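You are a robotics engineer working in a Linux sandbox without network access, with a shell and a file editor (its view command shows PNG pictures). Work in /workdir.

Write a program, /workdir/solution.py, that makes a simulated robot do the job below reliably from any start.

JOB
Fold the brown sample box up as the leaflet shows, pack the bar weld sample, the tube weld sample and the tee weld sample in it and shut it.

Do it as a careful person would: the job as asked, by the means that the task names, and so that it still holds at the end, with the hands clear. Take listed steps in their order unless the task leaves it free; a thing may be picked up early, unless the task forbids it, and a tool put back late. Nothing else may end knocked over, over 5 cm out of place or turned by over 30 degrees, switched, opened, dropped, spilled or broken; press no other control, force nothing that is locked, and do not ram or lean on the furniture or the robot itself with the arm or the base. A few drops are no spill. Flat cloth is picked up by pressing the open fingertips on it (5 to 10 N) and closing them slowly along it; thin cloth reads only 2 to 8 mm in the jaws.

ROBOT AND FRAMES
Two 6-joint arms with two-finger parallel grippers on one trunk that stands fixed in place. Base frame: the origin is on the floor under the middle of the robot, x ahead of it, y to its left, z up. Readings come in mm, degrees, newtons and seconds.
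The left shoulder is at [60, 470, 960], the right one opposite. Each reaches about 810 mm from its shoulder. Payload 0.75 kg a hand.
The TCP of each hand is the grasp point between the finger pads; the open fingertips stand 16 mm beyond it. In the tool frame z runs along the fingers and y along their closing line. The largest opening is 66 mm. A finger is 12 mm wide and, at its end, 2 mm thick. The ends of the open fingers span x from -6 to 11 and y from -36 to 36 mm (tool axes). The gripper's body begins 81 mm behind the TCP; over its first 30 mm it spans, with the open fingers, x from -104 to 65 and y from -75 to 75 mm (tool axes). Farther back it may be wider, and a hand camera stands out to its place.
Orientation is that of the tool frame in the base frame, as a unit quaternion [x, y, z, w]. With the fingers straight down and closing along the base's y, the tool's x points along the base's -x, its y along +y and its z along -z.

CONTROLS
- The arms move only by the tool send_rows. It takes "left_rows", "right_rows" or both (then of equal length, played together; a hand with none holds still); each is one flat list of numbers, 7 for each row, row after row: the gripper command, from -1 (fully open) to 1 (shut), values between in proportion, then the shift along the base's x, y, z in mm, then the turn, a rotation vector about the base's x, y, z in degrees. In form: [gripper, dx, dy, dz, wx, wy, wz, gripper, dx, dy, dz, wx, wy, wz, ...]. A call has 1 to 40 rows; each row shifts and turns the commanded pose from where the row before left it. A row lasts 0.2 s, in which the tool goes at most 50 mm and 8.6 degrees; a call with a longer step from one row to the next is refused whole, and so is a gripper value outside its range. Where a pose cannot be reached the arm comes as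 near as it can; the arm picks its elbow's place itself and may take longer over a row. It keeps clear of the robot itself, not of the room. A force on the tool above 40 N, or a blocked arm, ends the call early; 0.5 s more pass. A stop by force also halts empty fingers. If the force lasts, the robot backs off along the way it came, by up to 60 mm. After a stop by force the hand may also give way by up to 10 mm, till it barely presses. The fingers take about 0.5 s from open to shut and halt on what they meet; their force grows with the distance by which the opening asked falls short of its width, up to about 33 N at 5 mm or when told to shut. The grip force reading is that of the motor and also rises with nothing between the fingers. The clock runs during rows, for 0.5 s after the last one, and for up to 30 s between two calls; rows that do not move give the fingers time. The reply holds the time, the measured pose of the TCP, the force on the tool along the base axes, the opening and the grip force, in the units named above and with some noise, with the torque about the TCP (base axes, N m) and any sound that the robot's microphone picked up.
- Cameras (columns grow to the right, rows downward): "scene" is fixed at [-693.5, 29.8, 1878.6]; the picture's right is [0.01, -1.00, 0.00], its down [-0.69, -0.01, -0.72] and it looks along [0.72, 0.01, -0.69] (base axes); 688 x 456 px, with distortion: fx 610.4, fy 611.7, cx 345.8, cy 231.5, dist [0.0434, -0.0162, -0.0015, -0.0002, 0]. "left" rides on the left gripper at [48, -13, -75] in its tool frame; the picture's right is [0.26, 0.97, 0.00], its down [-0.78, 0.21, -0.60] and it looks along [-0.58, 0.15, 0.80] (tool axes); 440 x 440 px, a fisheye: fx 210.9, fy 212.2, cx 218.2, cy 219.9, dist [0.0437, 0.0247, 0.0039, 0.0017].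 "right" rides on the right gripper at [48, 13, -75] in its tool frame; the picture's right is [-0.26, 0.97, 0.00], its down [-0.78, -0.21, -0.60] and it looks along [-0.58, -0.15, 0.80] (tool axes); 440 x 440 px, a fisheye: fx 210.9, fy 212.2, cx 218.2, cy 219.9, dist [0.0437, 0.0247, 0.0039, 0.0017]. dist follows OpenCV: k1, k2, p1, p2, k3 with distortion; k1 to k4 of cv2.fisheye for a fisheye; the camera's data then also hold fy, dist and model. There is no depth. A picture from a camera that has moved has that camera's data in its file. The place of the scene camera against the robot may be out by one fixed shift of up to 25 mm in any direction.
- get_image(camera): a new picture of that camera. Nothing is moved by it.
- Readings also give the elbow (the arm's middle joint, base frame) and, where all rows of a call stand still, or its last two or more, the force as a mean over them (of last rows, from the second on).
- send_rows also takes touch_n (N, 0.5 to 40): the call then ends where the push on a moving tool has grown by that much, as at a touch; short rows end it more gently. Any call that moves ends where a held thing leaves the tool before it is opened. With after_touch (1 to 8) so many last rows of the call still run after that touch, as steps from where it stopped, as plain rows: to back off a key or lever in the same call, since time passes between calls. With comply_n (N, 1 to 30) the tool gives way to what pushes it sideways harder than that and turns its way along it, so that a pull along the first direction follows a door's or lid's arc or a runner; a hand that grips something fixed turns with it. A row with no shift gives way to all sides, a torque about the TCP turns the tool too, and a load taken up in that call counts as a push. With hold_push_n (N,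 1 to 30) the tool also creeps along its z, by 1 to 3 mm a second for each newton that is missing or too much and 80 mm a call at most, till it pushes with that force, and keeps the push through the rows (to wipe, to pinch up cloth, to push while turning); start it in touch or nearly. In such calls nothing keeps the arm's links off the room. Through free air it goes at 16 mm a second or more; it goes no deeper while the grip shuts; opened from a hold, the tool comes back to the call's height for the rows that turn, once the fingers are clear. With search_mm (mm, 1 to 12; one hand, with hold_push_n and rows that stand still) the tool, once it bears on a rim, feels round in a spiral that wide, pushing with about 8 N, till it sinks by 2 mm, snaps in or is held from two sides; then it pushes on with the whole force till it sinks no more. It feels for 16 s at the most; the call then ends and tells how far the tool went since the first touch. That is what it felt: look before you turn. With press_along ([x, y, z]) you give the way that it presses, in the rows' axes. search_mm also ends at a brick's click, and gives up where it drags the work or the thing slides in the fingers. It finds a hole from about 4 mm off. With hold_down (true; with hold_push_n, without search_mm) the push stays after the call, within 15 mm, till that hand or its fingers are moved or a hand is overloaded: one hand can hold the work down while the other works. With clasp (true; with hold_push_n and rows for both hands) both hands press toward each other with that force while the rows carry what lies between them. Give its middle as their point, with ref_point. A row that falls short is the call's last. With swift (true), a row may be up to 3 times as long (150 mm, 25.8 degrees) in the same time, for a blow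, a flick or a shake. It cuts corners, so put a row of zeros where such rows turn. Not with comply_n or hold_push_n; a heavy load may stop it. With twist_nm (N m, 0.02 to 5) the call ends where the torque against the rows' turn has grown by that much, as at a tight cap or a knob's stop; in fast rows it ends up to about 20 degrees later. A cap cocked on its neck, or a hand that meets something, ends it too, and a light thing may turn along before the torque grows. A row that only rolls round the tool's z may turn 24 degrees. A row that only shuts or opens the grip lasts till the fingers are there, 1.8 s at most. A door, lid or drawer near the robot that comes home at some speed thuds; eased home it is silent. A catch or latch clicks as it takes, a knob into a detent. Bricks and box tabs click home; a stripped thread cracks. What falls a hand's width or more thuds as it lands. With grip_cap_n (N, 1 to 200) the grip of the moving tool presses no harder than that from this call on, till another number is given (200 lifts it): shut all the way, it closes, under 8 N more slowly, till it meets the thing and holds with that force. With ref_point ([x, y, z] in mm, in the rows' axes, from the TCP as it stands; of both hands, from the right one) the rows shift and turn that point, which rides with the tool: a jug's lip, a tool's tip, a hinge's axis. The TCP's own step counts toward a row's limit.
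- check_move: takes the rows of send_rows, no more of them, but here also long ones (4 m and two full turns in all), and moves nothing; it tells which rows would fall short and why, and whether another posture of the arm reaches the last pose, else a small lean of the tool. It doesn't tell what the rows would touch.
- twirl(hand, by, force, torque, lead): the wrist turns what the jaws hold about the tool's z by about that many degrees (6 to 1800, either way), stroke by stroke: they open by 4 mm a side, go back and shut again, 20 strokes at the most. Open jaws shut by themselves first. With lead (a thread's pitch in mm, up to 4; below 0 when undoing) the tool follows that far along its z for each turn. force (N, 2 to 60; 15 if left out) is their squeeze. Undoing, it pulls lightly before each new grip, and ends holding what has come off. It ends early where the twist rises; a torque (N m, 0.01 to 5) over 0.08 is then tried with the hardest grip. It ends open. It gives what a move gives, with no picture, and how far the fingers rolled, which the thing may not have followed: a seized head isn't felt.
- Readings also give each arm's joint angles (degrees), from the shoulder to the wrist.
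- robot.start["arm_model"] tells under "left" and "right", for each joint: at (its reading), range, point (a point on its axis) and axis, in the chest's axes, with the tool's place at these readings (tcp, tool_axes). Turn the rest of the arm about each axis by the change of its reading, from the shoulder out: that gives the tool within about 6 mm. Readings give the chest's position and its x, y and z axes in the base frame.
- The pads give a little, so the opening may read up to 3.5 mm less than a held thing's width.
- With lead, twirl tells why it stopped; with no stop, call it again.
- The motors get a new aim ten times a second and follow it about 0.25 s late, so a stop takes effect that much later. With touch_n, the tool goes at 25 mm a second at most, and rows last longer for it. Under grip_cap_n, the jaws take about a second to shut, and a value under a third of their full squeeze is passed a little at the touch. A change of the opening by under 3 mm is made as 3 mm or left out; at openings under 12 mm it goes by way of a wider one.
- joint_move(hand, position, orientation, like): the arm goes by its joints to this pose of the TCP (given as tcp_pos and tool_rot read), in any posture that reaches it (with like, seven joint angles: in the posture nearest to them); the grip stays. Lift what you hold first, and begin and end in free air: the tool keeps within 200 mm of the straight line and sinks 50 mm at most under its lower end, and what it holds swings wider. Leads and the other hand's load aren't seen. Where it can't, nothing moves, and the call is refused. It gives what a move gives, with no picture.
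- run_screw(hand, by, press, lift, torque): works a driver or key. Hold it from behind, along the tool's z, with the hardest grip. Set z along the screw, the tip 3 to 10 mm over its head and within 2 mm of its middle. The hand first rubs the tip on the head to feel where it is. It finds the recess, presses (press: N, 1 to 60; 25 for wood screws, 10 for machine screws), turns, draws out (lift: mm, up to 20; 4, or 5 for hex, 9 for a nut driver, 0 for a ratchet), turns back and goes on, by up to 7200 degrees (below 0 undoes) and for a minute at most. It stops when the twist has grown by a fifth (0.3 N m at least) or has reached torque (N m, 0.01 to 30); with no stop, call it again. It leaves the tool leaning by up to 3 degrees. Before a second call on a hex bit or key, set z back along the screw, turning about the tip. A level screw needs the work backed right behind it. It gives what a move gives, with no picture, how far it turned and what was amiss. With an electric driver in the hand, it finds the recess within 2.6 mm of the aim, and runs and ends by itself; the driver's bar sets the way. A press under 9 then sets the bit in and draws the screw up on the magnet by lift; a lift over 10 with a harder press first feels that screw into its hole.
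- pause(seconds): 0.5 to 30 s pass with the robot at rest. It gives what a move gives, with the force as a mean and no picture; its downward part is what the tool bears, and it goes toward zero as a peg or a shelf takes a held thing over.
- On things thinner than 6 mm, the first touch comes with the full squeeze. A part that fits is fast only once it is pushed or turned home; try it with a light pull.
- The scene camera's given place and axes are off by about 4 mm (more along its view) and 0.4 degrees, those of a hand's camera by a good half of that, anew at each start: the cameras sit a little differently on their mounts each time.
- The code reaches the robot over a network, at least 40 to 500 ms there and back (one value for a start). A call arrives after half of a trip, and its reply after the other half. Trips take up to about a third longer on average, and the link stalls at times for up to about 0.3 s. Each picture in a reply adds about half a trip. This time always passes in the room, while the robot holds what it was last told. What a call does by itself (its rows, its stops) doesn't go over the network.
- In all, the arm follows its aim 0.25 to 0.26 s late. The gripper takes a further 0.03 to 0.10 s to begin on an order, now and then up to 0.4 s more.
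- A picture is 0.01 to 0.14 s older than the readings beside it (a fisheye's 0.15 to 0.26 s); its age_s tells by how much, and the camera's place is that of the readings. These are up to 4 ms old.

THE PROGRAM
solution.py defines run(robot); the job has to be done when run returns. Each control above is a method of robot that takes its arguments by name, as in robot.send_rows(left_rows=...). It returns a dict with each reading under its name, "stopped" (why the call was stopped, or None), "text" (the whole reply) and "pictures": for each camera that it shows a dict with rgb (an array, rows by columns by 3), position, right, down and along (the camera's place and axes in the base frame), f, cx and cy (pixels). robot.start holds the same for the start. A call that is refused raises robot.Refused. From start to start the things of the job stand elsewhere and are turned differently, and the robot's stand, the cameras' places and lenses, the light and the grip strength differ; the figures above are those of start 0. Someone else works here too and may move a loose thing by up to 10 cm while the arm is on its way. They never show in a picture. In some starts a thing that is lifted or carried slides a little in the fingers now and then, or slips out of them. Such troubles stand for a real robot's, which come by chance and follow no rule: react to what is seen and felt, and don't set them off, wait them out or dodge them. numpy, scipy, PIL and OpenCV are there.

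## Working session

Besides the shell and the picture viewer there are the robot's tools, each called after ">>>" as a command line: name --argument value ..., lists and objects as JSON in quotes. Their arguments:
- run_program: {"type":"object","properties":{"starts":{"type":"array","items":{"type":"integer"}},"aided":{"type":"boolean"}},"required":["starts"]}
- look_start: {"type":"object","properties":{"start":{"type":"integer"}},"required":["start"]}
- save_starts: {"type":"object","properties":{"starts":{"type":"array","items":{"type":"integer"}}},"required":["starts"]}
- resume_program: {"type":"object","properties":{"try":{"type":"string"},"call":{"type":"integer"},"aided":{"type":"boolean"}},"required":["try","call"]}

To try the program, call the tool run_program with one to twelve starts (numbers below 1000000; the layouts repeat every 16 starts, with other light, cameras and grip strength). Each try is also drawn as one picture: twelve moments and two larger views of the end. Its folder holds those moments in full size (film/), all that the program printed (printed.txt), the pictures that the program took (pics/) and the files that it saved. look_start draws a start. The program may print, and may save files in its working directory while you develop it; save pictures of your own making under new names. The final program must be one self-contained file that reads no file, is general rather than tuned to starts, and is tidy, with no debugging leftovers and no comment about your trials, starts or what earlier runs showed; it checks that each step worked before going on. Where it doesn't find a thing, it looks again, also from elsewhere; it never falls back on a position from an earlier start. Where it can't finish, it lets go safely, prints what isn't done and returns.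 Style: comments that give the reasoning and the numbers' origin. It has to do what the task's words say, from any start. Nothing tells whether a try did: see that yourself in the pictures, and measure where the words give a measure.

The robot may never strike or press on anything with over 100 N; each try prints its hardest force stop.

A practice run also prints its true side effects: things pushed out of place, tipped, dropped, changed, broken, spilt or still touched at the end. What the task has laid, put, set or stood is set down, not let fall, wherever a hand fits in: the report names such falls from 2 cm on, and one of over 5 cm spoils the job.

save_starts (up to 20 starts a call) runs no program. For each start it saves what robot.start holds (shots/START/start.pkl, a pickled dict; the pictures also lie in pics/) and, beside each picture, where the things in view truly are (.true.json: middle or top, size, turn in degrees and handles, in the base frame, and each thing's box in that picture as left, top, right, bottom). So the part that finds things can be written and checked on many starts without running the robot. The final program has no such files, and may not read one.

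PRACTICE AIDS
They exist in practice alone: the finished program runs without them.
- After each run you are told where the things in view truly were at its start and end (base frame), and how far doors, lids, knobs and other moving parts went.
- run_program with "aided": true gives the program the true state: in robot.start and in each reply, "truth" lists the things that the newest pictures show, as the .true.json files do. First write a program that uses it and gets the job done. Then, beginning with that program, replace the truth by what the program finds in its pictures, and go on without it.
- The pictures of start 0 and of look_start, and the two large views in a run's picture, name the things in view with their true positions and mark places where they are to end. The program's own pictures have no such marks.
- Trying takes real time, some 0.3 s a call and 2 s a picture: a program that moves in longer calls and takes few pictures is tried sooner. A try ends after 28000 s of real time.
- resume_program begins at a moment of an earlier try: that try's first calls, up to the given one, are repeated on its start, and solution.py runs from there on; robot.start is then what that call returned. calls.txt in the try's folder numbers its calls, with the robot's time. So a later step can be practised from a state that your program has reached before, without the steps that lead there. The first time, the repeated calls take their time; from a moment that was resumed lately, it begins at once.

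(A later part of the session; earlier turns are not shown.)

```bash
cd /workdir; cat src/3_box*; cat dv.py; cat s o
```

```text
# ----------------------------------------------------------------- the box

CARD = 3.0  # thickness; the hinges lie in its middle

# Panels of the flat blank, measured in pictures of it: name, parent, a point of
# the hinge, the way the panel extends from there, and its outline.  An angle is
# positive when the panel has been folded up and inward.
Panel = namedtuple("Panel", "name parent hinge outward outline")


def centred(name, parent, hinge_y, outward, right_half):
    half = np.array(right_half, float)
    return [Panel(name, parent, vec(0, hinge_y, CARD / 2), outward,
                  np.r_[half, half[::-1] * (-1, 1)])]


def paired(name, parent, hinge, outward, right_outline):
    outline = np.array(right_outline, float)
    return [Panel(f"{side} {name}", parent.format(side), vec(*hinge, CARD / 2) * (sign, 1, 1),
                  outward * (sign, 1, 1), (outline * (sign, 1))[::sign])
            for side, sign in (("right", 1), ("left", -1))]


PANELS = (
    centred("floor", None, 0, Y, [(91.5, 81.5), (91.5, -81.5)])
    + paired("side", "floor", (91.5, 0), X, [(91.5, 78.3), (140, 78.3), (140, -78.3), (91.5, -78.3)])
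    + paired("front ear", "{} side", (116, -78.3), -Y,
             [(94, -78.3), (138.5, -78.3), (137.7, -118), (129.5, -138.8), (94, -138.8)])
    + paired("back ear", "{} side", (116, 78.3), Y,
             [(94, 133.5), (129, 133.5), (137.7, 113), (138.5, 78.3), (94, 78.3)])
    + centred("front wall", "floor", -81.5, -Y, [(92, -81.5), (92, -129.6)])
    + centred("wall top", "front wall", -129.6, -Y, [(90, -129.6), (90, -136.5)])
    + centred("inner wall", "wall top", -136.5, -Y,
              [(87.5, -136.5), (87.5, -183), (69, -183), (67, -186), (35, -186), (33, -183)])
    + centred("back wall", "floor", 81.5, Y, [(92, 129.7), (92, 81.5)])
    + centred("lid", "back wall", 129.7, Y, [(87, 282), (87, 129.7)])
    + paired("wing", "lid", (87, 219), X,
             [(87, 276.5), (127, 260.5), (127, 179), (113.5, 154), (98.7, 138.2), (87, 133.5)])
    + centred("flap", "lid", 282, Y, [(72, 322.5), (82, 284)]))
PANEL = {panel.name: panel for panel in PANELS}
INDEX = {panel.name: index for index, panel in enumerate(PANELS)}
HINGES = [panel.name for panel in PANELS[1:]]
WIDTH = {panel.name: ((panel.outline - panel.hinge[:2]) @ panel.outward[:2]).max() for panel in PANELS}
CHART_ORIGIN = vec(-160, -200)


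def lineage(name):
    return lineage(PANEL[name].parent) + [name] if name else []


def chart_blank():
    """Which panel lies at each square mm of the flat blank; -1 for none."""
    chart = np.zeros((540, 320), np.uint8)
    for index, panel in enumerate(PANELS):
        cv2.fillPoly(chart, [np.round(panel.outline - CHART_ORIGIN).astype(np.int32)], index + 1)
    return chart.astype(int) - 1


def mark_edges(spacing, inset):
    """Points along the panels' outlines, with their outward normals and panels."""
    points, normals, owners = [], [], []
    for index, panel in enumerate(PANELS):
        for a, b in zip(panel.outline, np.roll(panel.outline, -1, 0)):
            length, along = norm(b - a), unit(b - a)
            if length > 12:
                for s in np.linspace(inset, length - inset, int(length / spacing) + 2):
                    points.append((*(a + along * s), CARD / 2))
                    normals.append((-along[1], along[0], 0))
                    owners.append(index)
    return np.array(points), np.array(normals), np.array(owners)


def mark_faces():
    """Points about 40 mm apart that stand for the whole card in collision checks."""
    points, _, owners = mark_edges(40, 0)
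    inner = np.array([(x, y, CARD / 2) for x in (-45, 0, 45) for y in (-40, 0, 40, 170, 210, 250)])
    points = np.r_[points, inner]
    owners = np.r_[owners, np.where(inner[:, 1] < 100, INDEX["floor"], INDEX["lid"])]
    kept = np.unique(np.round(points[:, :2] / 22), axis=0, return_index=True)[1]
    return points[kept], owners[kept]


CHART = chart_blank()
EDGE_POINTS, EDGE_NORMALS, EDGE_OWNERS = mark_edges(9, 3)
FACE_POINTS, FACE_OWNERS = mark_faces()
MOVED_BY = np.array([[hinge in lineage(panel.name) for hinge in HINGES] for panel in PANELS])

# Points where the card's outline shows from some eye.  along follows the edge,
# away leaves the card at right angles to the line of sight, and on_bench tells
# the edges that have no other panel behind them.
Outline = namedtuple("Outline", "points along away owners on_bench")


class Shape:
    """The blank with its creases at given angles, standing at a given place."""

    def __init__(self, angles, origin=np.zeros(3), yaw=0):
        self.axes, self.shifts = [turn(Z, yaw)], [origin]
        for panel in PANELS[1:]:
            axes, shift = self.axes[INDEX[panel.parent]], self.shifts[INDEX[panel.parent]]
            fold = turn((panel.outward[1], -panel.outward[0], 0), angles[panel.name])
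            self.axes.append(axes @ fold)
            self.shifts.append(shift + axes @ (panel.hinge - fold @ panel.hinge))
        self.axes, self.shifts = np.array(self.axes), np.array(self.shifts)

    def directions(self, flat, owners):
        return np.einsum("...ij,...j", self.axes[owners], flat)

    def points(self, flat, owners):
        return self.directions(flat, owners) + self.shifts[owners]

    def cloud(self):
        return self.points(FACE_POINTS, FACE_OWNERS)

    def crossings(self, eye, points):
        """For each sight line and panel, how far along it they cross (1 at the point)."""
        start = np.einsum("kji,kj->ki", self.axes, eye - self.shifts)
        way = np.einsum("kji,nj->nki", self.axes, points - eye)
        depth = (CARD / 2 - start[:, 2]) / np.where(abs(way[..., 2]) < 1e-6, 1e-6, way[..., 2])
        spot = start[:, :2] + depth[..., None] * way[..., :2] - CHART_ORIGIN + 0.5
        spot = np.clip(spot, 0, (319, 539)).astype(int)
        crossed = (CHART[spot[..., 1], spot[..., 0]] == np.arange(len(PANELS))) & (depth > 0)
        return np.where(crossed, depth, np.inf)

    def outline(self, eye):
        owners = EDGE_OWNERS
        middle, outward = self.points(EDGE_POINTS, owners), self.directions(EDGE_NORMALS, owners)
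        face = self.axes[owners, :, 2]
        # The cut edge has two rims; the outline is the one where exactly one of
        # the adjoining surfaces faces the eye.
        sight = middle - eye
        rim = -np.sign((sight * face).sum(1) * (sight * outward).sum(1))[:, None] * face
        points, along = middle + rim * CARD / 2, np.cross(outward, face)
        away = unit(np.cross(along, sight))
        away *= np.sign((away * (outward + rim)).sum(1))[:, None]
        # Look 0.012 rad (2.5 pixels) past the edge for other card.
        depth = self.crossings(eye, points + away * 0.012 * norm(sight)[:, None]).min(1)
        seen = (depth > 1 + 8 / norm(sight)) & (norm(np.cross(along, unit(sight))) > 0.3)
        return Outline(points[seen], along[seen], away[seen], owners[seen], np.isinf(depth[seen]))

"""Development harness: logs against the truth, saves states for resume. Not part of the final program."""
import os; os.environ['OMP_NUM_THREADS']=os.environ['OPENBLAS_NUM_THREADS']='1'
import pickle,glob,traceback,time,sys,numpy as np,cv2
cv2.setNumThreads(1)
import sol; from sol import *
OUT=open('out.txt','w'); TR=open('trace.txt','w')
def say(*a): print(*a,file=OUT,flush=True); print('#',*a,file=TR,flush=True)
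NAME=lambda n:n.replace('brown sample box ','').replace('brown sample ','').replace('lid wing','wing').replace('lid flap','flap')
AB=lambda n:''.join(w[0] for w in n.split()) if ' ' in n else n
f0=lambda v:','.join(f'{x:.0f}' for x in v); f1=lambda v:','.join(f'{x:.1f}' for x in v)
class Proxy:
    def __init__(s,r): s.r=r; s.start=r.start; s.Refused=r.Refused; s.n=0; s.T={}; s.shown={}; s.job=None; s.time=0; s.note(r.start); s.pics=[]; s.servo=[]
    def note(s,r):
        s.time=r.get('time',s.time)
        for t in r.get('truth') or []: s.T[NAME(t['name'])]=t
    def true(s): return {n:t['now'] for n,t in s.T.items() if 'now' in t}
    def place(s): b=s.T['box']; return vec(*b['centre'][:2],b['yaw'])
    def diff(s):
        if 'box' not in s.T: return ''
        v={AB(n):round(a) for n,a in s.true().items()}; b=s.T['box']; v['@']=f0(s.place())+(f"t{b['tilt']}" if b['tilt'] else '')
        v.update({n[:3]:f0([*t['centre'],t['yaw']]) for n,t in s.T.items() if 'weld' in n or n=='leaflet'})
        ch={k:a for k,a in v.items() if (a!=s.shown.get(k) if isinstance(a,str) else abs(a-s.shown.get(k,0))>1)}; s.shown.update(ch)
        return ' '.join(f'{k}={a}' for k,a in ch.items())
    def __getattr__(s,f):
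        def call(**kw):
            r=getattr(s.r,f)(**kw); s.n+=1; s.note(r); fr=sys._getframe(1); names=[]
            while fr and len(names)<2:
                if fr.f_code.co_name not in ('move','send','play','wait','picture','w','call'): names.append(fr.f_code.co_name+(f':{fr.f_lineno}' if not names else ''))
                fr=fr.f_back
            L=f'{s.n} '+names[0]
            if f=='send_rows':
                h='left' if 'left_rows' in kw else 'right'; a=s.job.arms[h]; s.job.link.readings=r; B=turn(Z,s.job.tracker.place()[2])
                L+=f" {h[0]} e{f0((forward(h,a.joints())[0]-a.aimed().tip)@B)} F{f0(vec(*r[h+'_wrist_force'])@B)} g{r[h+'_finger_gap']}"
                s.servo.append((h,a.aim.copy(),inverse(h,a.told[0]+a.told[1]@TIP,a.told[1])+a.offsets,a.joints(),a.push.copy(),a.lead.copy(),a.bias.copy(),names[0],vec(*r[h+'_wrist_force'])))
            if f=='get_image': s.pics.append((s.n,kw['camera'],r['pictures'][kw['camera']],dict(s.T),pickle.dumps(s.job.tracker.__dict__))); L+=f' pic{len(s.pics)-1}'
            ex=[l[:170] for l in r['text'].split('\n') if l.startswith('heard') or 'out of reach' in l]+([r['stopped'][:80]] if r['stopped'] else [])
            print(L,*ex,s.diff(),file=TR,flush=True)
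            if ex and not(r['stopped'] and 'left the tool' in r['stopped']): print(' ',s.n,*ex,file=OUT,flush=True)
            return r
        return call
def wrapm(cls,name,before=None,after=None):
    f=getattr(cls,name)
    def w(self,*a,**k):
        if before: before(self,*a)
        r=f(self,*a,**k)
        if after: after(self,r,*a)
        return r
    setattr(cls,name,w)
KEEP=('tries','bends','graspable','packed','start')
def run(robot):
    P=Proxy(robot); S={}; resumed=robot.start['time']>0.5
    if resumed:
        d=open('/workdir/cfg.txt').read().split(); old={}
        for f in [f for k in d for f in glob.glob(f'/workdir/runs/{k}*/states.pkl')]: old.update({(f,n):v for n,v in pickle.load(open(f,'rb')).items()})
        key=min(old,key=lambda k:abs(old[k]['time']-robot.start['time'])+norm(vec(*old[k]['readings']['left_tcp_pos'])-robot.start['left_tcp_pos'])); st=old[key]; P.start=st['start']; P.n=key[1]; P.T={**st['T'],**P.T}; say('resume',key,st['time'],robot.start['time'])
    job=P.job=Job(P); total=len(job.steps); start=P.start
    def dump():
        pickle.dump(S,open('states.pkl','wb')); pickle.dump(P.servo,open('servo.pkl','wb')); pickle.dump((job.mounts,P.pics),open('pics.pkl','wb'))
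    def errs():
        if 'box' not in P.T: return f'@{f0(job.tracker.place())} '+' '.join(f'{AB(n)}={a:.0f}' for n,a in job.tracker.angles().items() if abs(a)>5)
        e=job.tracker.place()-P.place(); e[2]=wrap(e[2]); e[:2]=e[:2]@turn(Z,P.place()[2])[:2,:2]; A=job.tracker.angles(); st=job.steps[0] if job.steps else None
        mine=[getattr(st,'name','')]+{Latch:['front wall','wall top','inner wall'],BendBack:['back wall'],Shut:['back wall','lid']}.get(type(st),[])
        return f'@{f0(P.place())} e{f0(e)} '+' '.join(f'{AB(n)}={a:.0f}({A[n]-a:+.0f})' for n,a in P.true().items() if n in mine or abs(A[n]-a)>7)
    def save(step):
        if hasattr(sol,'STOP') and sol.STOP(step): raise KeyboardInterrupt
        S[P.n]=dict(time=P.time,T=dict(P.T),start={**start,'pictures':{k:{**v,'rgb':0} for k,v in start['pictures'].items()}},readings={k:v for k,v in job.link.readings.items() if k!='pictures'},tracker=pickle.dumps(job.tracker.__dict__),
            bench=(job.bench.inside.astype('f2'),job.bench.standing.astype('f2'),[tuple(x) for x in job.bench.samples]),arms=pickle.dumps({h:{k:v for k,v in a.__dict__.items() if k!='link'} for h,a in job.arms.items()}),busy=job.busy,left=len(job.steps),
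            step={k:(v-1 if k=='tries' else pickle.loads(pickle.dumps(v))) for k,v in step.__dict__.items() if k in KEEP}); dump()
        say(f"[{P.n}] {P.time:.0f}s {AB(getattr(step,'name',type(step).__name__))}#{step.tries}")
    for cls in (Fold,RaiseFront,TurnEar,Latch,BendBack,Pack,Shut): wrapm(cls,'act',before=save)
    wrapm(Arm,'order',after=lambda s,r,*a:setattr(s,'told',r[1:]))
    wrapm(Job,'look',after=lambda s,r,*a:say('  look',P.n,errs()))
    wrapm(Job,'confirm',after=lambda s,r,*a:print('#  confirm',errs(),file=TR,flush=True))
    wrapm(Tracker,'observe',after=lambda s,r,v,*a:r or say('  unexplained',P.n,a))
    wrapm(Planner,'first_leg',after=lambda s,r,*a:say(f'  move {r[0].side[0]} {f0(job.tracker.place())} > {f0(r[1][-1])}'))
    wrapm(Job,'arrange',after=lambda s,r,need,*a:print('#  hands',[(h.arm.side[0],f0(h.way.origin),int(h.way.flip[0])) for h in r],f'{s.margins(need).max():.0f}',file=TR,flush=True))
    def surveyed(s,r):
        say('survey',P.n,errs(),f'h{s.tracker.height():.1f}',f1(s.arms['left'].offsets),f1(s.arms['right'].offsets),[f0([*k.centre,k.heading,k.length,k.width]) for k in s.bench.samples],[n[:3]+f0([*t['centre'][:2],t['yaw']]) for n,t in P.T.items() if 'weld' in n])
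    wrapm(Job,'survey',after=surveyed); sol.print=lambda t:(say('!',P.n,t),print(t))
    if resumed:
        job.tracker.__dict__.update(pickle.loads(st['tracker'])); b=job.bench=Bench.__new__(Bench); b.tracker=job.tracker; b.inside,b.standing=(x.astype('f4') for x in st['bench'][:2]); b.set_samples([Sample(*x) for x in st['bench'][2]])
        for h,d in pickle.loads(st['arms']).items(): job.arms[h].__dict__.update(d)
        job.link.readings=st['readings']; job.busy=st['busy']; job.steps=job.steps[-st['left']:]; job.steps[0].__dict__.update(st['step']); job.survey=lambda:None
    if os.path.exists('/workdir/tweak.py'): exec(open('/workdir/tweak.py').read(),{**vars(sol),'sol':sol,'job':job,'P':P,'say':say})
    try: job.run()
    except KeyboardInterrupt: say('stop')
    except Exception: say(traceback.format_exc()[-900:])
    finally: dump(); say('end',P.n,f'{P.time:.0f}s cpu{time.process_time():.0f}',' '.join(f'{AB(n)}={a:.0f}' for n,a in P.true().items()))
#!/usr/bin/env python3
"""compact summary of runs: ./s 056"""
import sys,glob,re
for d in sorted(glob.glob(f'/workdir/runs/{sys.argv[1]}*/out.txt')):
    out=[]; cur=''; print('==',d.split('/')[-2])
    for l in open(d):
        l=l.rstrip()
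        m=re.match(r'\[(\d+)\] (\d+)s (\S+)#(\d+)',l)
        if m: out.append(cur); cur=f'[{m[1]}]{m[3]}'; name=m[3]; res=''; continue
        if l.startswith('survey'): cur=' '.join(l.split()[:6]); name=''; continue
        if l.startswith('  move'): cur+=' m'; continue
        if l.startswith('  unexpl'): cur+='?'; continue
        if l.startswith('  look'):
            k=re.findall(r'(\w+)=(-?\d+)(?:\(([-+]\d+)\))?',l); keep={'Latch':('fw','wt','iw'),'BendBack':('bw',),'Shut':('bw','lid'),'Pack':()}.get(name,(name,))
            s=' '.join((f'{a}=' if a!=name else '')+b+(f'({c})' if c and abs(int(c))>4 else '') for a,b,c in k if a in keep or (c and abs(int(c))>10))
            cur=re.sub(r' >[^!]*?(?= m|$)','',cur) if cur.endswith(' m') else cur
            cur+=' >'+s; continue
        if 'heard' in l: cur+=' '+l.split('heard: ')[1][:14]; continue
        if l.startswith('!'): cur+=' !'+re.sub(r'\(the readings.*|; looking again|To [^:]*: |Not done.*|the force on the tool passed its limit','',l[2:])[:90]; continue
        if re.match(r'  \d+ stopped',l): continue
        out.append(cur); cur=l[:400]
    print(' '.join(out+[cur]))
#!/bin/bash
for d in /workdir/runs/$1*/; do echo "== $(basename $d)"; cat $d/${2:-out}.txt; done
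```

```bash
cd /workdir; ./s 056; cat src/2_arm.py
```

```text
== 056_start11
survey 36 @302,171,51 e-1,-3,-1 ls=0(-0) h739.4 [36]ls m >0 >17 [58]ls >84 [71]rs >25 [84]rs m >25 >86 [108]lbe >87(-84) [126]lbe !132 stopped in row 3 (left hand):  at 40 N  >87(-84) [136]lbe !149 the jaws did not get the left back ear. >86 [155]rbe m >-10 >86 [183]lfe >86 [203]rfe >85 [223]iw >12 [237]iw >34 [252]iw m >34 >78(+5) [278]fw >-0 [290]fw >20 [305]fw >37 [320]Latch m >fw=37 wt=6 iw=81 click, click >fw=89 wt=89(+11) iw=90 ls=89(-13) [368]lw m >0 >26 [395]lw >84 [410]rw >25 [424]rw >85 [439]flap m >0 >24 [465]flap >66(-45) [479]flap !481 the box is not where it was seen. >66(-46) [485]flap !487 the box is not where it was seen. >66(-47) [491]flap !493 the box is not where it was seen. >66(-47) [497]flap !499 the box is not where it was seen. >66(-47) [503]flap !505 the box is not where it was seen. >66(-47) [509]flap !511 the box is not where it was seen. >66(-47) [515]flap !517 the box is not where it was seen. >66(-47) [521]flap !523 the box is not where it was seen. >66(-47) !527 Stopped: it did not work in 10 tries.  end 528 1117s cpu23 fw=89 rfe=90 wt=89 rs=89 iw=91 lfe=90 bw=-0 ls=89 rbe=84 lbe=85 lid=0 rw=85 lw=84 flap=66
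== 056_start13
survey 35 @397,-6,-5 e-1,-2,-0 ls=0(-0) h741.5 [35]ls m >0 >25 [58]ls >86 [73]rs m >1 >26 [95]rs >84 [110]lbe >86 [128]rbe >85 [146]lfe m >-9 >86 [176]rfe m >-3 >83 [208]iw >21 [224]iw >74 [239]fw >-1 [249]fw >-1 [261]fw >0 wt=2(-16) iw=30(+33) [274]fw >-0 wt=1(-20) iw=22(+35) [286]fw >0 wt=2(-26) iw=21(+30) [299]fw >0 wt=2(-28) iw=20(+25) [310]fw >0(+5) wt=2(-28) iw=20(+23) [321]fw >0(+5) wt=2(-28) iw=20(+21) [334]fw >0(+5) wt=2(-27) iw=20(+20) [347]fw >0(+5) wt=2(-27) iw=20(+19) !360 Stopped: it did not work in 10 tries.  end 361 672s cpu18 ls=86 lbe=85 lfe=85 bw=-0 fw=0 wt=2 iw=20 lw=0 rs=84 lid=0 rbe=84 rw=0 flap=0 rfe=83
== 056_start4
survey 35 @380,250,71 e3,2,0 ls=0(-0) h741.8 [35]ls >20 [48]ls >85 [61]rs >26 [74]rs m >26 >85 [100]lbe m >-6 >86 [131]rbe m >-8 !148 stopped in row 3 (right hand):  at 40 N  >-8 [152]rbe >86 [173]lfe >86 [193]rfe m >-7 >86 [225]iw >22 [243]iw >77 [256]fw >-0 [269]fw >-0 [282]fw >-0 [294]fw >-1 wt=-1(-13) iw=60(+11) [307]fw >0 wt=0(-16) iw=61(+14) [320]fw >-0 wt=-1(-18) iw=60(+16) [332]fw >-0 wt=-1(-22) iw=60(+18) [345]fw >0 wt=0(-25) iw=61(+21) [358]fw >0 wt=0(-27) iw=61(+23) [371]fw >0 wt=-0(-29) iw=60(+24) !382 Stopped: it did not work in 10 tries.  end 383 816s cpu16 ls=85 bw=0 fw=0 lbe=85 lfe=84 wt=-0 rs=85 iw=60 rbe=84 rfe=84 lid=-0 lw=0 rw=0 flap=0
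== 056_start9
survey 35 @430,42,2 e-4,-2,-0 ls=0(-0) h741.1 [35]ls m >0 >24 [62]ls >86 [76]rs m >0 >26 [101]rs >86 [115]lbe m >-10 >86(+17) [144]rbe >lbe=86(+17) 86(+23) [163]lfe >85(+21) lbe=86(+16) rbe=86(+23) [182]rfe m >lfe=85(+21) lbe=86(+16) -8 rbe=86(+23) >lfe=85(+21) lbe=86(+16) 81(+10) rbe=86(+24) [212]iw >lfe=85(+20) lbe=86(+16) 23 rbe=86(+24) [226]iw >lfe=85(+19) lbe=86(+16) 84 rbe=86(+20) [240]fw >lfe=85(+20) lbe=86(+16) -0 rbe=86(+21) [253]fw >lfe=85(+20) lbe=86(+17) 6 rbe=85(+20) [266]fw >lfe=85(+21) lbe=86(+17) 28 rbe=85(+21) [280]fw?? >ls=70(+16) lfe=85(+21) lbe=86(+17) 57(-5) rs=71(+12) rbe=85(+21) [297]Latch m !299 the box is not where it was seen.?? >ls=70(+16) lfe=85(+21) lbe=86(+17) fw=57 wt=1 iw=71(+8) rs=71(+11) rbe=85(+21) [305]Latch m !307 the box is not where it was seen.?? >ls=70(+16) lfe=85(+21) lbe=86(+17) fw=57 wt=1 iw=71(+7) rs=71(+11) rbe=85(+21) [313]Latch m !315 the box is not where it was seen.?? >ls=70(+16) lfe=85(+20) lbe=86(+17) fw=57 wt=1 iw=71(+7) rbe=85(+21) [321]Latch m !323 the box is not where it was seen.?? >ls=70(+16) lfe=85(+20) lbe=86(+17) fw=57 wt=1 iw=71(+6) rbe=85(+21) !329 Stopped: it did not work in 4 tries.  end 332 740s cpu30 ls=70 lfe=85 lbe=86 fw=57 wt=1 bw=-0 iw=71 lw=0 rs=71 rfe=83 lid=0 rbe=85 flap=0 rw=0

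# -------------------------------------------------------------------- arms

OPEN = 66
PAD_GIVE = 1.5   # by which a moderate grip reads less than the thing's width
FULL_GRIP = 200  # as grip_cap_n, this lifts the cap

# Where the fingertips are to be, their opening, and the force they are to exert.
Pose = namedtuple("Pose", "tip tool gap push", defaults=(OPEN, NO_FORCE))

# The joints are springs with friction.  Fitted to commands and readings, in
# degrees: the lag from friction, its growth and the sag per N m of the arm's
# own weight, and the give per N m of a push.
LAG = vec(0.28, 0, 0.15, 0.22, 0.05, 0.3)
LAG_PER_NM = vec(0, 0.09, 0.06, 0, 0.1, 0)
SAG_PER_NM = vec(0, 0.14, 0.17, 0, 0.06, 0)
GIVE_PER_NM = vec(0.72, 0.24, 0.26, 1.15, 1.04, 2.9)


def own_weight(tool, axes, places):
    """Torque in N m that the links (about 0.8 kg each) put on each joint."""
    shoulder, _, elbow, wrist = places[:4]
    links = ((2, shoulder + 0.68 * (elbow - shoulder), 0.8), (3, (elbow + wrist) / 2, 0.85),
             (6, wrist + tool @ vec(-10, 0, 100), 0.8))
    torque = np.zeros(6)
    for carriers, centre, mass in links:
        lever = np.cross(axes[:carriers], centre - places[:carriers])
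        torque[:carriers] -= lever[:, 2] * 9.81e-3 * mass
    return torque


class Link:
    """The robot's calls, with the latest readings and a count of clicks heard."""

    def __init__(self, robot):
        self.robot, self.readings, self.clicks = robot, robot.start, 0

    def move(self, name, **arguments):
        try:
            self.readings = getattr(self.robot, name)(**arguments)
        except self.robot.Refused as refusal:
            raise Setback(f"{name} was refused: {refusal}") from None
        for line in self.readings["text"].splitlines():
            if line.startswith("heard"):
                self.clicks += line.count("click")
        return self.readings

    def wait(self, seconds):
        self.move("pause", seconds=seconds)


class Arm:
    """One arm, moved in true coordinates.

    The force readings are mostly friction, so pushes are not felt for: each
    joint is told to go as far past its aim as the push will bend it back.
    """

    def __init__(self, link, side):
        self.link, self.side = link, side
        self.offsets = np.zeros(6)  # true less read joint angles; the tracker sets them
        self.lead = np.zeros(6)     # the way each joint last moved, -1 to 1
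        self.bias = np.zeros(6)     # what trim() has added to the commands
        self.rise = 0               # mm by which the bench feels higher than it looks
        self.gap, self.push, self.cap = OPEN, NO_FORCE, FULL_GRIP
        self.lose_command()

    def reading(self):
        tool = Rotation.from_quat(self.link.readings[self.side + "_tool_rot"]).as_matrix()
        return vec(*self.link.readings[self.side + "_tcp_pos"]), tool

    def joints(self):
        tcp, tool = self.reading()
        return inverse(self.side, tcp + tool @ TIP, tool) + self.offsets

    def opening(self):
        return self.link.readings[self.side + "_finger_gap"]

    def force(self):
        return norm(vec(*self.link.readings[self.side + "_wrist_force"]))

    def aimed(self):
        return Pose(*forward(self.side, self.aim)[:2], self.gap, self.push)

    def error(self):
        return forward(self.side, self.joints())[0] - self.aimed().tip

    def lose_command(self):
        """Rows add up from the commanded pose, which is now only roughly known."""
        self.command, self.aim, self.adrift = self.reading(), self.joints(), True
        self.push = NO_FORCE

    def regain_command(self):
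        """A joint move, to be made in free air, sets the commanded pose outright."""
        if self.adrift:
            tcp, tool = self.reading()
            self.link.move("joint_move", hand=self.side, position=tcp.tolist(),
                           orientation=Rotation.from_matrix(tool).as_quat().tolist(),
                           like=list(self.link.readings[self.side + "_joint angles"]))
            self.command, self.aim, self.adrift = (tcp, tool), self.joints(), False

    def order(self, q, firm=False):
        """The opening and TCP pose to command so that the joints truly come to q."""
        tip, tool, axes, places = forward(self.side, q)
        weight = own_weight(tool, axes, places)
        bend = np.cross(axes, tip - places) @ self.push / 1000 * GIVE_PER_NM
        # Friction opposes the last motion, or the push when that is meant to be firm.
        self.lead = np.clip(10 * bend if firm else self.lead + 10 * (q - self.aim), -1, 1)
        self.aim = q
        told = (q - self.offsets + self.bias + bend - SAG_PER_NM * weight
                + self.lead * (LAG + LAG_PER_NM * abs(weight)))
        tip, tool = forward(self.side, told)[:2]
        return self.gap, tip - tool @ TIP, tool

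    def trace(self, poses, pace=25, least=1, firm=False):
        """Orders along straight lines: pace mm and 6 degrees a row, least rows a pose."""
        orders = []
        for pose in poses:
            start = self.aimed()
            swing = rotation_vector(pose.tool @ start.tool.T)
            gap = start.gap or self.opening()
            for t in steps(max(least, norm(pose.tip - start.tip) / pace, norm(swing) / 6)):
                q = inverse(self.side, start.tip + (pose.tip - start.tip) * t,
                            turn_by(swing * t) @ start.tool)
                if joint_margin(q) < -20 or abs(q - self.aim).max() > 60:
                    self.lose_command()
                    raise Setback(f"the {self.side} arm would fall short")
                self.gap = pose.gap and gap + (pose.gap - gap) * t
                self.push = start.push + (pose.push - start.push) * t
                orders.append(self.order(q, firm))
        return orders

    def sweep(self, path):
        """Orders that run evenly by the joints through a list of joint angles."""
        orders = []
        for goal in path:
            start = self.aim
            marks = [forward(self.side, start + (goal - start) * t) for t in np.linspace(0, 1, 7)]
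            rows = 6 * max(max(norm(b[0] - a[0]) / 45, norm(rotation_vector(b[1] @ a[1].T)) / 7.8)
                           for a, b in zip(marks, marks[1:]))
            orders += [self.order(start + (goal - start) * t) for t in steps(rows)]
        return orders

    def rows(self, orders):
        """Rows for as many orders as fit in a call, and the order behind each row."""
        (tcp, tool), rows, owners = self.command, [], []
        for index, (gap, next_tcp, next_tool) in enumerate(orders):
            shift, swing = next_tcp - tcp, rotation_vector(next_tool @ tool.T)
            count = len(steps(max(norm(shift) / 49, norm(swing) / 8.5)))
            if len(owners) + count > 40:
                break
            rows += [1 - 2 * np.clip(gap / OPEN, 0, 1), *shift / count, *swing / count] * count
            owners += [index] * count
            tcp, tool = next_tcp, next_tool
        return [float(value) for value in rows], owners

    def send(self, orders, rest=0, cap=None):
        """Play orders, then stand still for rest rows; cap limits the squeeze."""
        orders = orders + orders[-1:] * rest
        options = {} if cap in (None, self.cap) else {"grip_cap_n": cap}
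        self.cap = cap or self.cap
        restarts = 0
        while orders:
            rows, owners = self.rows(orders)
            reply = self.link.move("send_rows", **{self.side + "_rows": rows}, **options)
            options, stopped = {}, reply["stopped"]
            if stopped and "left the tool" in stopped and restarts < 3:
                # Card that rolls or slides between the jaws counts as lost; go on.
                row = re.search(r"row (\d+)", stopped)
                orders = orders[owners[min(int(row[1]), len(owners)) - 1] if row else owners[-1]:]
                self.command, self.adrift, restarts = self.reading(), True, restarts + 1
            elif stopped or "out of reach" in reply["text"]:
                self.lose_command()
                raise Setback(stopped or f"the {self.side} arm fell short")
            else:
                self.command, orders = orders[owners[-1]][1:], orders[owners[-1] + 1:]

    def play(self, *poses, pace=25, least=1, firm=False, rest=0, cap=None):
        self.send(self.trace(poses, pace, least, firm), rest, cap)

    def trim(self, tolerance=1.5):
        """In free air, take out what the readings show to be left of the error."""
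        for _ in range(2):
            if norm(self.error()) < tolerance:
                break
            # A joint that fell short is told to go further; one that overshot only has to turn back.
            error = self.aim - self.joints()
            self.bias = self.bias + 0.8 * error * (error * self.lead > 0)
            self.lead = np.clip(self.lead + 8 * error, -1, 1)
            self.send([self.order(self.aim)], rest=1)
```

```bash
cd /workdir; ./o 056_start4 trace | grep -v "travel\|view_of" | awk '/\[225\]/,/\[282\]/' | cut -c1-150; ./o 056_start11 trace | grep -v "travel\|view_of" | awk '/\[278\]/,/\[320\]/' | cut -c1-150
```

```text
# [225] 524s iw#1
#  hands [('l', '0,-136,0', -1)] 50
228 confirm:1942 pic44 
#  confirm @356,262,3 e0,3,0 iw=0(-0)
229 come:1162 l e-4,1,-4 F-6,8,8 g61.5 
230 trim:331 l e-1,2,-4 F-0,-1,-3 g61.9 
231 trim:331 l e1,1,-3 F5,-5,-6 g61.9 
232 pinch:1286 l e1,0,1 F-1,-0,20 g62.2 
233 pinch:1291 l e1,2,-0 F-5,3,23 g55.8 @=356,257,3
234 roll:1298 l e-1,4,-2 F5,-11,13 g51.7 wt=13 iw=12 @=358,260,2
235 roll:1298 l e0,2,-3 F-2,-2,20 g46.9 wt=9 iw=43 @=358,263,2
236 pinch:1311 wt=7 iw=45
237 pinch:1313 l e1,1,-4 F1,-1,-1 g35.0 stopped in row 2 (left hand): the held thing left the tool; the commanded pose i wt=0 iw=22 @=358,266,2
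238 pinch:1313 l e3,2,-3 F5,-4,-5 g34.7 
239 pinch:1314 l e3,1,1 F1,-2,-7 g46.6 
240 pinch:1316 l e7,-6,8 F1,-2,-5 g63.6 
241 regain_command:238 
#   look 243 @358,266,2 e1,4,0 iw=22(-2)
# [243] 563s iw#2
#  hands [('l', '-25,-136,0', -1)] 6
245 confirm:1942 pic46 
#  confirm @358,266,2 e0,4,0 iw=22(-2)
246 come:1162 l e0,-1,0 F9,-18,-7 g25.5 
247 overbend:1365 l e3,-2,10 F-1,-1,5 g7.1 iw=33 @=358,261,2
248 overbend:1366 l e1,-2,3 F7,-16,-4 g2.0 wt=10 iw=48 @=357,267,2
249 overbend:1369 l e1,-1,4 F-1,0,24 g2.0 wt=6 iw=123 @=357,267,1
250 overbend:1371 l e5,-2,4 F4,-5,18 g2.7 ls=90 lfe=89 iw=129 @=353,269,4
251 overbend:1372 iw=131 @=352,271,5
252 overbend:1373 l e-1,-0,0 F-6,9,2 g2.4 ls=85 lfe=86 wt=2 iw=83 @=348,268,3
253 let_go:1184 l e1,0,0 F-4,7,2 g20.1 iw=77 @=349,269,3
254 let_go:1185 l e-1,1,-1 F-0,1,-6 g20.1 
#   look 256 @349,269,3 e-0,4,-0 iw=77(+2)
# [256] 595s fw#1
#  hands [('l', '0,-82,0', -1)] 45
258 confirm:1942 pic48 
#  confirm @349,269,3 e0,3,-0 fw=0(+0)
259 come:1162 l e-2,-5,-0 F0,-1,3 g66.0 wt=-1 iw=61 @=349,294,3
260 trim:331 l e0,-0,-2 F6,-9,-6 g66.0 
261 trim:331 l e-0,1,-1 F6,-9,-6 g66.0 
262 pinch:1286 l e-2,2,-0 F-1,-1,17 g66.0 @=349,295,3
263 pinch:1291 l e-2,5,-0 F-2,-2,25 g57.5 @=349,291,3
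264 roll:1298 l e-2,16,-6 F-0,-2,8 g22.4 wt=2 iw=117 @=347,302,2
265 pinch:1313 l e-2,1,-1 F7,-7,-2 g18.7 iw=102 @=348,310,2
266 pinch:1314 l e-2,3,-0 F-2,1,-7 g30.6 iw=83 @=348,317,2
267 pinch:1316 l e0,6,1 F-2,1,-6 g66.0 iw=77 @=349,319,2
#   look 269 @349,319,2 e-1,3,1 fw=-0(-0)
# [269] 618s fw#2
#  hands [('l', '0,-82,0', -1)] 47
271 confirm:1942 pic50 
#  confirm @349,319,2 e-0,3,1 fw=-0(+0)
272 come:1162 l e2,0,4 F1,-1,6 g65.6 wt=-2 iw=55 @=349,316,2
273 trim:331 l e1,-1,-2 F2,-0,4 g65.6 iw=60 @=349,310,2
274 trim:331 l e-0,0,-2 F4,-2,-4 g66.0 @=349,311,2
275 pinch:1286 l e-0,-1,2 F-1,2,27 g64.6 @=349,310,2
276 pinch:1291 l e-0,-2,0 F-5,-1,26 g53.7 wt=0 @=349,312,2
277 roll:1298 l e-1,13,-8 F4,-3,10 g20.4 @=347,317,2
278 pinch:1313 l e-1,1,-2 F5,-5,-2 g17.7 @=348,318,2
279 pinch:1314 l e-2,2,-3 F-1,3,-5 g29.6 @=347,320,2
280 pinch:1316 l e-3,2,-4 F-1,1,-6 g66.0 @=345,319,2
#   look 282 @345,319,2 e-0,3,0 fw=-0(+3) iw=61(+9)
# [282] 640s fw#3
# [278] 602s fw#1
#  hands [('l', '0,-82,0', -1)] 28
280 confirm:1942 pic53 
#  confirm @298,300,7 e3,-4,-2 fw=1(-1)
281 come:1162 l e-3,-1,2 F0,-1,3 g65.5 wt=4 iw=64 @=294,331,6
282 trim:331 l e0,1,-1 F-4,3,4 g65.5 
283 pinch:1286 l e0,1,0 F-2,1,20 g65.5 @=293,331,6
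284 pinch:1291 l e0,5,-0 F-2,0,25 g59.5 @=293,329,7
285 roll:1298 l e-2,15,-8 F3,-3,6 g19.5 wt=7 iw=104 @=292,336,6
286 pinch:1313 l e-2,1,-1 F4,-6,-2 g19.0 iw=102 @=291,341,6
287 pinch:1314 l e-2,2,-1 F-0,2,-5 g31.5 iw=82 @=291,345,6
288 pinch:1316 l e-1,1,-2 F-1,-0,-5 g66.0 iw=80 @=291,345,7
#   look 290 @291,345,7 e5,-3,-2 fw=-0(+1)
# [290] 622s fw#2
#  hands [('l', '0,-82,0', -1)] 31
292 confirm:1942 pic55 
#  confirm @291,345,7 e5,-5,-2 fw=-0(+2)
293 come:1162 l e-2,1,1 F1,-1,4 g66.0 
294 trim:331 l e-3,2,-2 F-5,5,4 g66.0 
295 trim:331 l e-1,2,-1 F-2,1,-3 g66.0 
296 pinch:1286 l e-1,2,0 F-2,2,19 g66.0 
297 pinch:1291 l e0,6,-0 F-2,2,24 g62.1 wt=5 iw=84
298 roll:1298 l e-2,6,-2 F3,-7,14 g59.8 fw=23 wt=9 @=291,351,5
299 roll:1298 l e-0,3,-4 F2,-7,13 g52.0 fw=48 iw=89 @=291,354,6
300 pinch:1311 
301 pinch:1313 l e-0,1,-0 F0,-1,8 g51.0 @=290,354,6
302 pinch:1314 l e-1,2,-0 F1,0,-7 g63.2 fw=25 wt=6 iw=85 @=290,356,6
303 pinch:1316 l e-0,2,-1 F-0,0,-6 g65.8 fw=20 iw=81
#   look 305 @290,356,6 e5,-2,-2 fw=20(+2)
# [305] 652s fw#3
#  hands [('l', '0,-82,0', -1)] 33
307 confirm:1942 pic57 
#  confirm @290,356,6 e5,-4,-2 fw=20(+1)
308 come:1162 l e-1,1,1 F1,-1,3 g65.8 
309 trim:331 l e-2,2,-1 F-5,5,4 g65.8 
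310 trim:331 l e-0,-0,-0 F-5,4,3 g65.8 
311 pinch:1286 l e-0,-0,0 F-1,1,19 g66.0 
312 pinch:1291 l e-0,8,-0 F-2,2,26 g55.4 
313 roll:1298 l e-2,6,-3 F2,-4,11 g46.5 fw=44 @=289,365,4
314 roll:1298 l e-1,3,-2 F-2,-3,25 g45.0 fw=72 rfe=87 @=290,366,4
315 pinch:1311 
316 pinch:1313 l e0,2,3 F-5,4,20 g38.2 fw=78 @=289,364,5
317 pinch:1314 l e-1,2,-1 F1,1,-8 g50.2 fw=61 rfe=85 rbe=84 @=287,366,6
318 pinch:1316 l e0,1,-1 F-1,0,-6 g64.0 fw=37 @=287,364,5
#   look 320 @287,364,5 e6,-3,-1 fw=37(+1)
# [320] 681s Latch#1
```

```bash
cd /workdir; ./o 056_start9 trace | grep -v "travel\|view_of\|trim" | awk '/\[226\]/,/\[297\]/' | cut -c1-130 | sed 's/lfe=8.(+2.) lbe=86(+1.)//; s/rbe=8.(+2.)//'; ./o 056_start13 trace | grep -v "travel\|view_of" | awk '/\[224\]/,/\[249\]/' | cut -c1-130;  ./o 051_start2 trace | grep -v "travel\|view_of\|trim" | awk '/fw#1/,/Latch#1/' | cut -c1-130
```

```text
# [226] 512s iw#2
#  hands [('l', '0,-136,0', -1)] 39
228 confirm:1942 pic44 
#  confirm @380,271,-16 e-2,-1,-0 lfe=85(+19) lbe=86(+16) iw=23(-3) rfe=81(+10) 
229 come:1162 l e1,1,1 F1,-2,2 g26.0 
231 overbend:1365 l e1,2,4 F-1,1,11 g9.9 iw=28 @=380,270,-16
232 overbend:1366 l e2,-0,1 F9,-12,-4 g1.8 fw=2 wt=10 iw=47 @=380,273,-16
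233 overbend:1369 l e1,1,-2 F1,-2,14 g1.8 fw=0 wt=4 iw=130 @=381,275,-16
234 overbend:1371 l e-0,4,-6 F3,-1,10 g6.2 iw=148 @=380,276,-16
235 overbend:1372 
236 overbend:1373 l e-2,2,-2 F-8,6,2 g2.6 wt=1 iw=84 @=377,276,-16
237 let_go:1184 l e-0,2,-2 F-2,2,1 g20.3 @=378,277,-16
238 let_go:1185 l e-4,1,-4 F-0,0,-6 g20.3 
#   look 240 @378,277,-16 e-2,-1,-0 lfe=85(+19) lbe=86(+16) iw=84(+1) rfe=81(+10) 
# [240] 544s fw#1
#  hands [('l', '0,-82,0', -1)] 76
242 confirm:1942 pic46 
#  confirm @378,277,-16 e-1,-2,-0  fw=0(+0) rfe=81(+10) 
243 come:1162 l e-1,-1,1 F2,-1,3 g65.5 iw=68 @=385,302,-16
246 pinch:1286 l e0,1,-0 F-4,2,20 g65.8 
247 pinch:1291 l e0,6,-0 F-6,2,24 g57.2 @=384,301,-16
248 roll:1298 l e0,13,-6 F1,-3,7 g22.1 wt=5 iw=138 @=385,301,-16
249 pinch:1313 l e1,-2,-0 F3,-4,6 g19.5 iw=140 @=386,304,-16
250 pinch:1314 l e1,2,-1 F-0,-0,-6 g31.2 wt=2 iw=99 @=388,310,-16
251 pinch:1316 l e-1,-0,-2 F-2,-0,-6 g66.0 iw=87 @=389,314,-16
#   look 253 @389,314,-16 e-1,-1,-0  fw=-0(+1) rfe=80(+10) 
# [253] 567s fw#2
#  hands [('l', '0,-82,0', -1)] 81
255 confirm:1942 pic48 
#  confirm @389,314,-16 e-1,-2,-0  fw=-0(+2) rfe=80(+11) 
256 come:1162 l e0,-0,0 F1,-1,4 g66.0 
257 pinch:1286 l e-1,1,0 F-3,-0,17 g65.8 
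258 pinch:1291 l e-1,5,-0 F-5,-4,24 g62.1 iw=90
259 roll:1298 l e-0,6,-2 F4,-7,13 g59.8 fw=22 iw=92 @=392,320,-17
260 roll:1298 l e-1,13,-10 F-4,-2,10 g35.1 fw=13 wt=6 iw=132 @=393,328,-16
261 pinch:1311 fw=2 iw=138 @=396,338,-16
262 pinch:1313 l e-1,3,-1 F-8,-1,10 g18.7 iw=145 @=396,339,-16
263 pinch:1314 l e0,2,0 F8,1,1 g31.7 fw=4 wt=3 iw=123 @=397,339,-16
264 pinch:1316 l e-2,2,-1 F-1,1,-5 g66.0 fw=6 wt=1 iw=87 @=394,341,-16
#   look 266 @394,341,-16 e-0,-2,-1  fw=6(+2) rfe=80(+9) 
# [266] 595s fw#3
#  hands [('l', '0,-82,0', -1)] 81
268 confirm:1942 pic50 
#  confirm @394,341,-16 e0,-3,-1  fw=6(+1) rfe=80(+9) 
269 come:1162 l e1,-0,1 F2,0,3 g66.0 
271 pinch:1286 l e-1,1,-0 F0,1,18 g66.0 
272 pinch:1291 l e-1,6,-0 F-5,-2,26 g61.1 iw=89
273 roll:1298 l e-2,7,-2 F3,-6,13 g52.3 fw=27 wt=4 iw=94 @=397,351,-17
274 roll:1298 l e-2,4,-2 F-8,-4,22 g52.0 fw=55 iw=97 rs=83 rfe=83
275 pinch:1311 @=397,352,-17
276 pinch:1313 l e-2,4,1 F-6,1,10 g47.6 fw=57
277 pinch:1314 l e-0,2,0 F4,2,-5 g59.5 fw=29 wt=0 iw=90 rfe=81 @=398,352,-17
278 pinch:1316 l e-1,4,-3 F-1,0,-6 g66.0 iw=88 @=397,352,-17
#   look 280 @397,352,-17 e-1,-2,-0  fw=28(+3) 
# [280] 623s fw#4
#  hands [('l', '0,-82,0', -1)] 81
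282 confirm:1942 pic52 
#  confirm @397,352,-17 e-0,-3,-0  fw=28(-0) 
283 come:1162 l e1,2,1 F4,0,4 g61.9 
286 pinch:1286 l e-2,1,0 F-2,0,22 g62.1 
287 pinch:1291 l e-1,11,-0 F-5,-1,29 g46.3 fw=39 @=397,351,-17
288 roll:1298 l e-0,13,-6 F3,-1,17 g20.3 lfe=91 fw=91 wt=-2 iw=61 rs=81 rfe=91 @=397,352,-17
289 roll:1298 l e-0,1,-2 F0,-6,17 g19.5 ls=72 lfe=135 fw=100 wt=3 iw=55 rs=76 rfe=147
290 pinch:1311 rs=71 rfe=136 @=398,352,-17
291 pinch:1313 l e-1,1,-1 F-5,-2,5 g19.2 ls=70 lfe=132 iw=57 rfe=133 @=398,353,-17
292 pinch:1314 l e-0,1,-1 F2,1,-4 g31.7 lfe=94 fw=86 iw=68 rfe=93 @=399,355,-17
293 pinch:1316 l e-2,2,0 F-1,-1,-6 g66.0 lfe=85 fw=57 wt=1 iw=71 rfe=83 @=400,361,-17
#   unexplained 295 (55,)
#   unexplained 295 (150,)
#   look 297 @400,361,-17 e-1,-1,-1 ls=70(+16)  fw=57(-5) iw=71(+10) rs=71(+12) 
# [297] 656s Latch#1
# [224] 471s iw#2
#  hands [('l', '-25,-136,0', -1)] 21
226 confirm:1942 pic44 
#  confirm @347,249,-8 e1,-1,-1 iw=21(-1)
227 come:1162 l e-1,-1,0 F7,-13,-5 g25.5 
228 trim:331 l e-1,-1,0 F6,-10,-4 g25.5 
229 trim:331 l e-1,-1,0 F6,-12,-4 g25.6 
230 overbend:1365 l e4,0,9 F3,-9,6 g7.8 iw=30 @=347,245,-8
231 overbend:1366 l e1,-0,2 F7,-12,-3 g2.0 wt=13 iw=45 @=346,250,-8
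232 overbend:1369 l e2,-1,1 F1,0,20 g1.8 ls=90 lfe=89 wt=6 iw=125
233 overbend:1371 l e4,-4,5 F2,-4,22 g2.4 ls=92 iw=127
234 overbend:1372 
235 overbend:1373 l e2,0,-0 F-5,6,5 g2.5 ls=86 lfe=86 wt=3 iw=82 @=342,252,-7
236 let_go:1184 l e2,-0,-0 F3,-3,-1 g19.9 iw=74 @=343,252,-7
237 let_go:1185 l e-0,2,-3 F-0,0,-5 g19.9 
#   look 239 @343,252,-7 e2,-2,-1 iw=74(+2)
# [239] 501s fw#1
#  hands [('l', '0,-82,0', -1)] 56
241 confirm:1942 pic46 
#  confirm @343,252,-7 e2,-2,-1 fw=0(-0)
242 come:1162 l e1,-1,1 F2,1,6 g65.8 wt=1 iw=52 @=342,244,-7
243 pinch:1286 l e1,0,3 F1,0,25 g64.8 iw=59 @=341,244,-7
244 pinch:1291 l e0,-1,0 F-4,-3,21 g50.1 @=342,247,-7
245 pinch:1313 l e-0,-2,-1 F-0,-1,4 g39.9 @=342,250,-7
246 pinch:1314 l e0,-1,-1 F2,-1,-3 g52.4 @=342,245,-7
247 pinch:1316 l e-0,-0,-2 F-1,1,-6 g65.9 @=340,235,-7
#   look 249 @340,235,-7 e2,-2,-1 fw=-1(+3) wt=1(-8) iw=60(+10)
# [249] 515s fw#2
# [241] 551s fw#1
#  hands [('l', '0,-82,0', -1)] 65
243 confirm:1910 pic48 
#  confirm @361,262,-14 e-6,-0,1 fw=-0(+0)
244 come:1150 l e-1,1,1 F2,0,4 g66.0 
246 pinch:1269 l e-2,0,1 F-2,1,23 g65.5 
247 pinch:1272 l e-2,-1,1 F-8,5,26 g56.1 iw=91 @=360,258,-14
248 roll:1278 l e0,-0,0 F5,-4,15 g52.9 fw=22 wt=5 iw=100
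249 roll:1278 l e1,-1,-0 F1,-5,24 g52.4 fw=49 rs=83 rfe=81
250 pinch:1291 iw=102
251 pinch:1294 l e0,0,1 F5,-3,2 g63.5 fw=24 wt=1 iw=92 @=360,259,-14
252 pinch:1295 l e-2,-0,-3 F-1,0,-7 g64.2 @=360,260,-14
#   look 254 @360,260,-14 e-5,1,1 fw=24(+2)
# [254] 584s fw#2
#  hands [('l', '0,-82,0', -1)] 65
256 confirm:1910 pic50 
#  confirm @360,260,-14 e-5,0,1 fw=24(+0)
257 come:1150 l e-1,-3,2 F-1,-0,3 g64.2 
259 pinch:1269 l e-1,0,1 F-1,0,26 g63.7 iw=90
260 pinch:1272 l e-1,3,1 F-3,4,26 g50.8 @=359,255,-14
261 roll:1278 l e-0,0,-0 F6,-4,10 g43.9 fw=50 @=359,257,-14
262 roll:1278 l e0,-2,-0 F1,-3,25 g42.8 lfe=88 fw=78 rs=81 rfe=87
263 pinch:1291 
264 pinch:1294 l e-0,-1,1 F2,-2,3 g54.5 lfe=86 fw=59 rfe=83
265 pinch:1295 l e-3,-1,-4 F2,-0,-7 g55.2 fw=44 @=358,258,-14
#   look 267 @358,258,-14 e-5,2,0 fw=44(-2)
# [267] 614s Latch#1
```

```bash
cd /workdir; cat pv.py; ./o 056_start11 trace | grep -n "pic[0-9]" | awk -F: '{print $2":"$3}' | awk '$1>=120 && $1<=137 || $1>=475 && $1<=486' | cut -c1-100; ./o 056_start9 trace | grep "pic[0-9]" | awk '$1>=140 && $1<=165'| cut -c1-100
```

```text
"""view harness pictures with the tracker's state before them: pv.py RUN idx..."""
from tv import *
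def get(run):
    return pickle.load(open(glob.glob(f'/workdir/runs/{run}*/pics.pkl')[0],'rb'))
def item(mounts,pics,i):
    n,cam,p,T,tr=pics[i]; t=Tracker(); t.__dict__.update(pickle.loads(tr)); v=View(cam,p,mounts[cam]); v.rgb=p['rgb']; return t.corrected(v),t,T
def tstate(t,T):
    s=t.mean.copy(); b=T['box']; s[PLACE]=*b['centre'][:2],b['yaw']
    for n in HINGES:
        if n in T and 'now' in T[n]: s[SLOT[n]]=T[n]['now']
    return s
if __name__=='__main__':
    m,pics=get(sys.argv[1]); tiles=[]
    for i in sys.argv[2:]:
        v,t,T=item(m,pics,int(i)); after=item(m,pics,int(i)+1)[1] if int(i)+1<len(pics) else t
        tiles.append(draw(after.corrected(v),after.shape()))
    save(tiles,min(3,len(tiles)))
126 view_of:1910 pic28 
128 confirm:1942 pic29 
136 view_of:1910 pic30 
479 view_of:1910 pic78 
481 confirm:1942 pic79 
485 view_of:1910 pic80 
144 view_of:1910 pic30 
146 confirm:1942 pic31 
151 confirm:1942 pic32 
163 view_of:1910 pic33 
165 confirm:1942 pic34 
```

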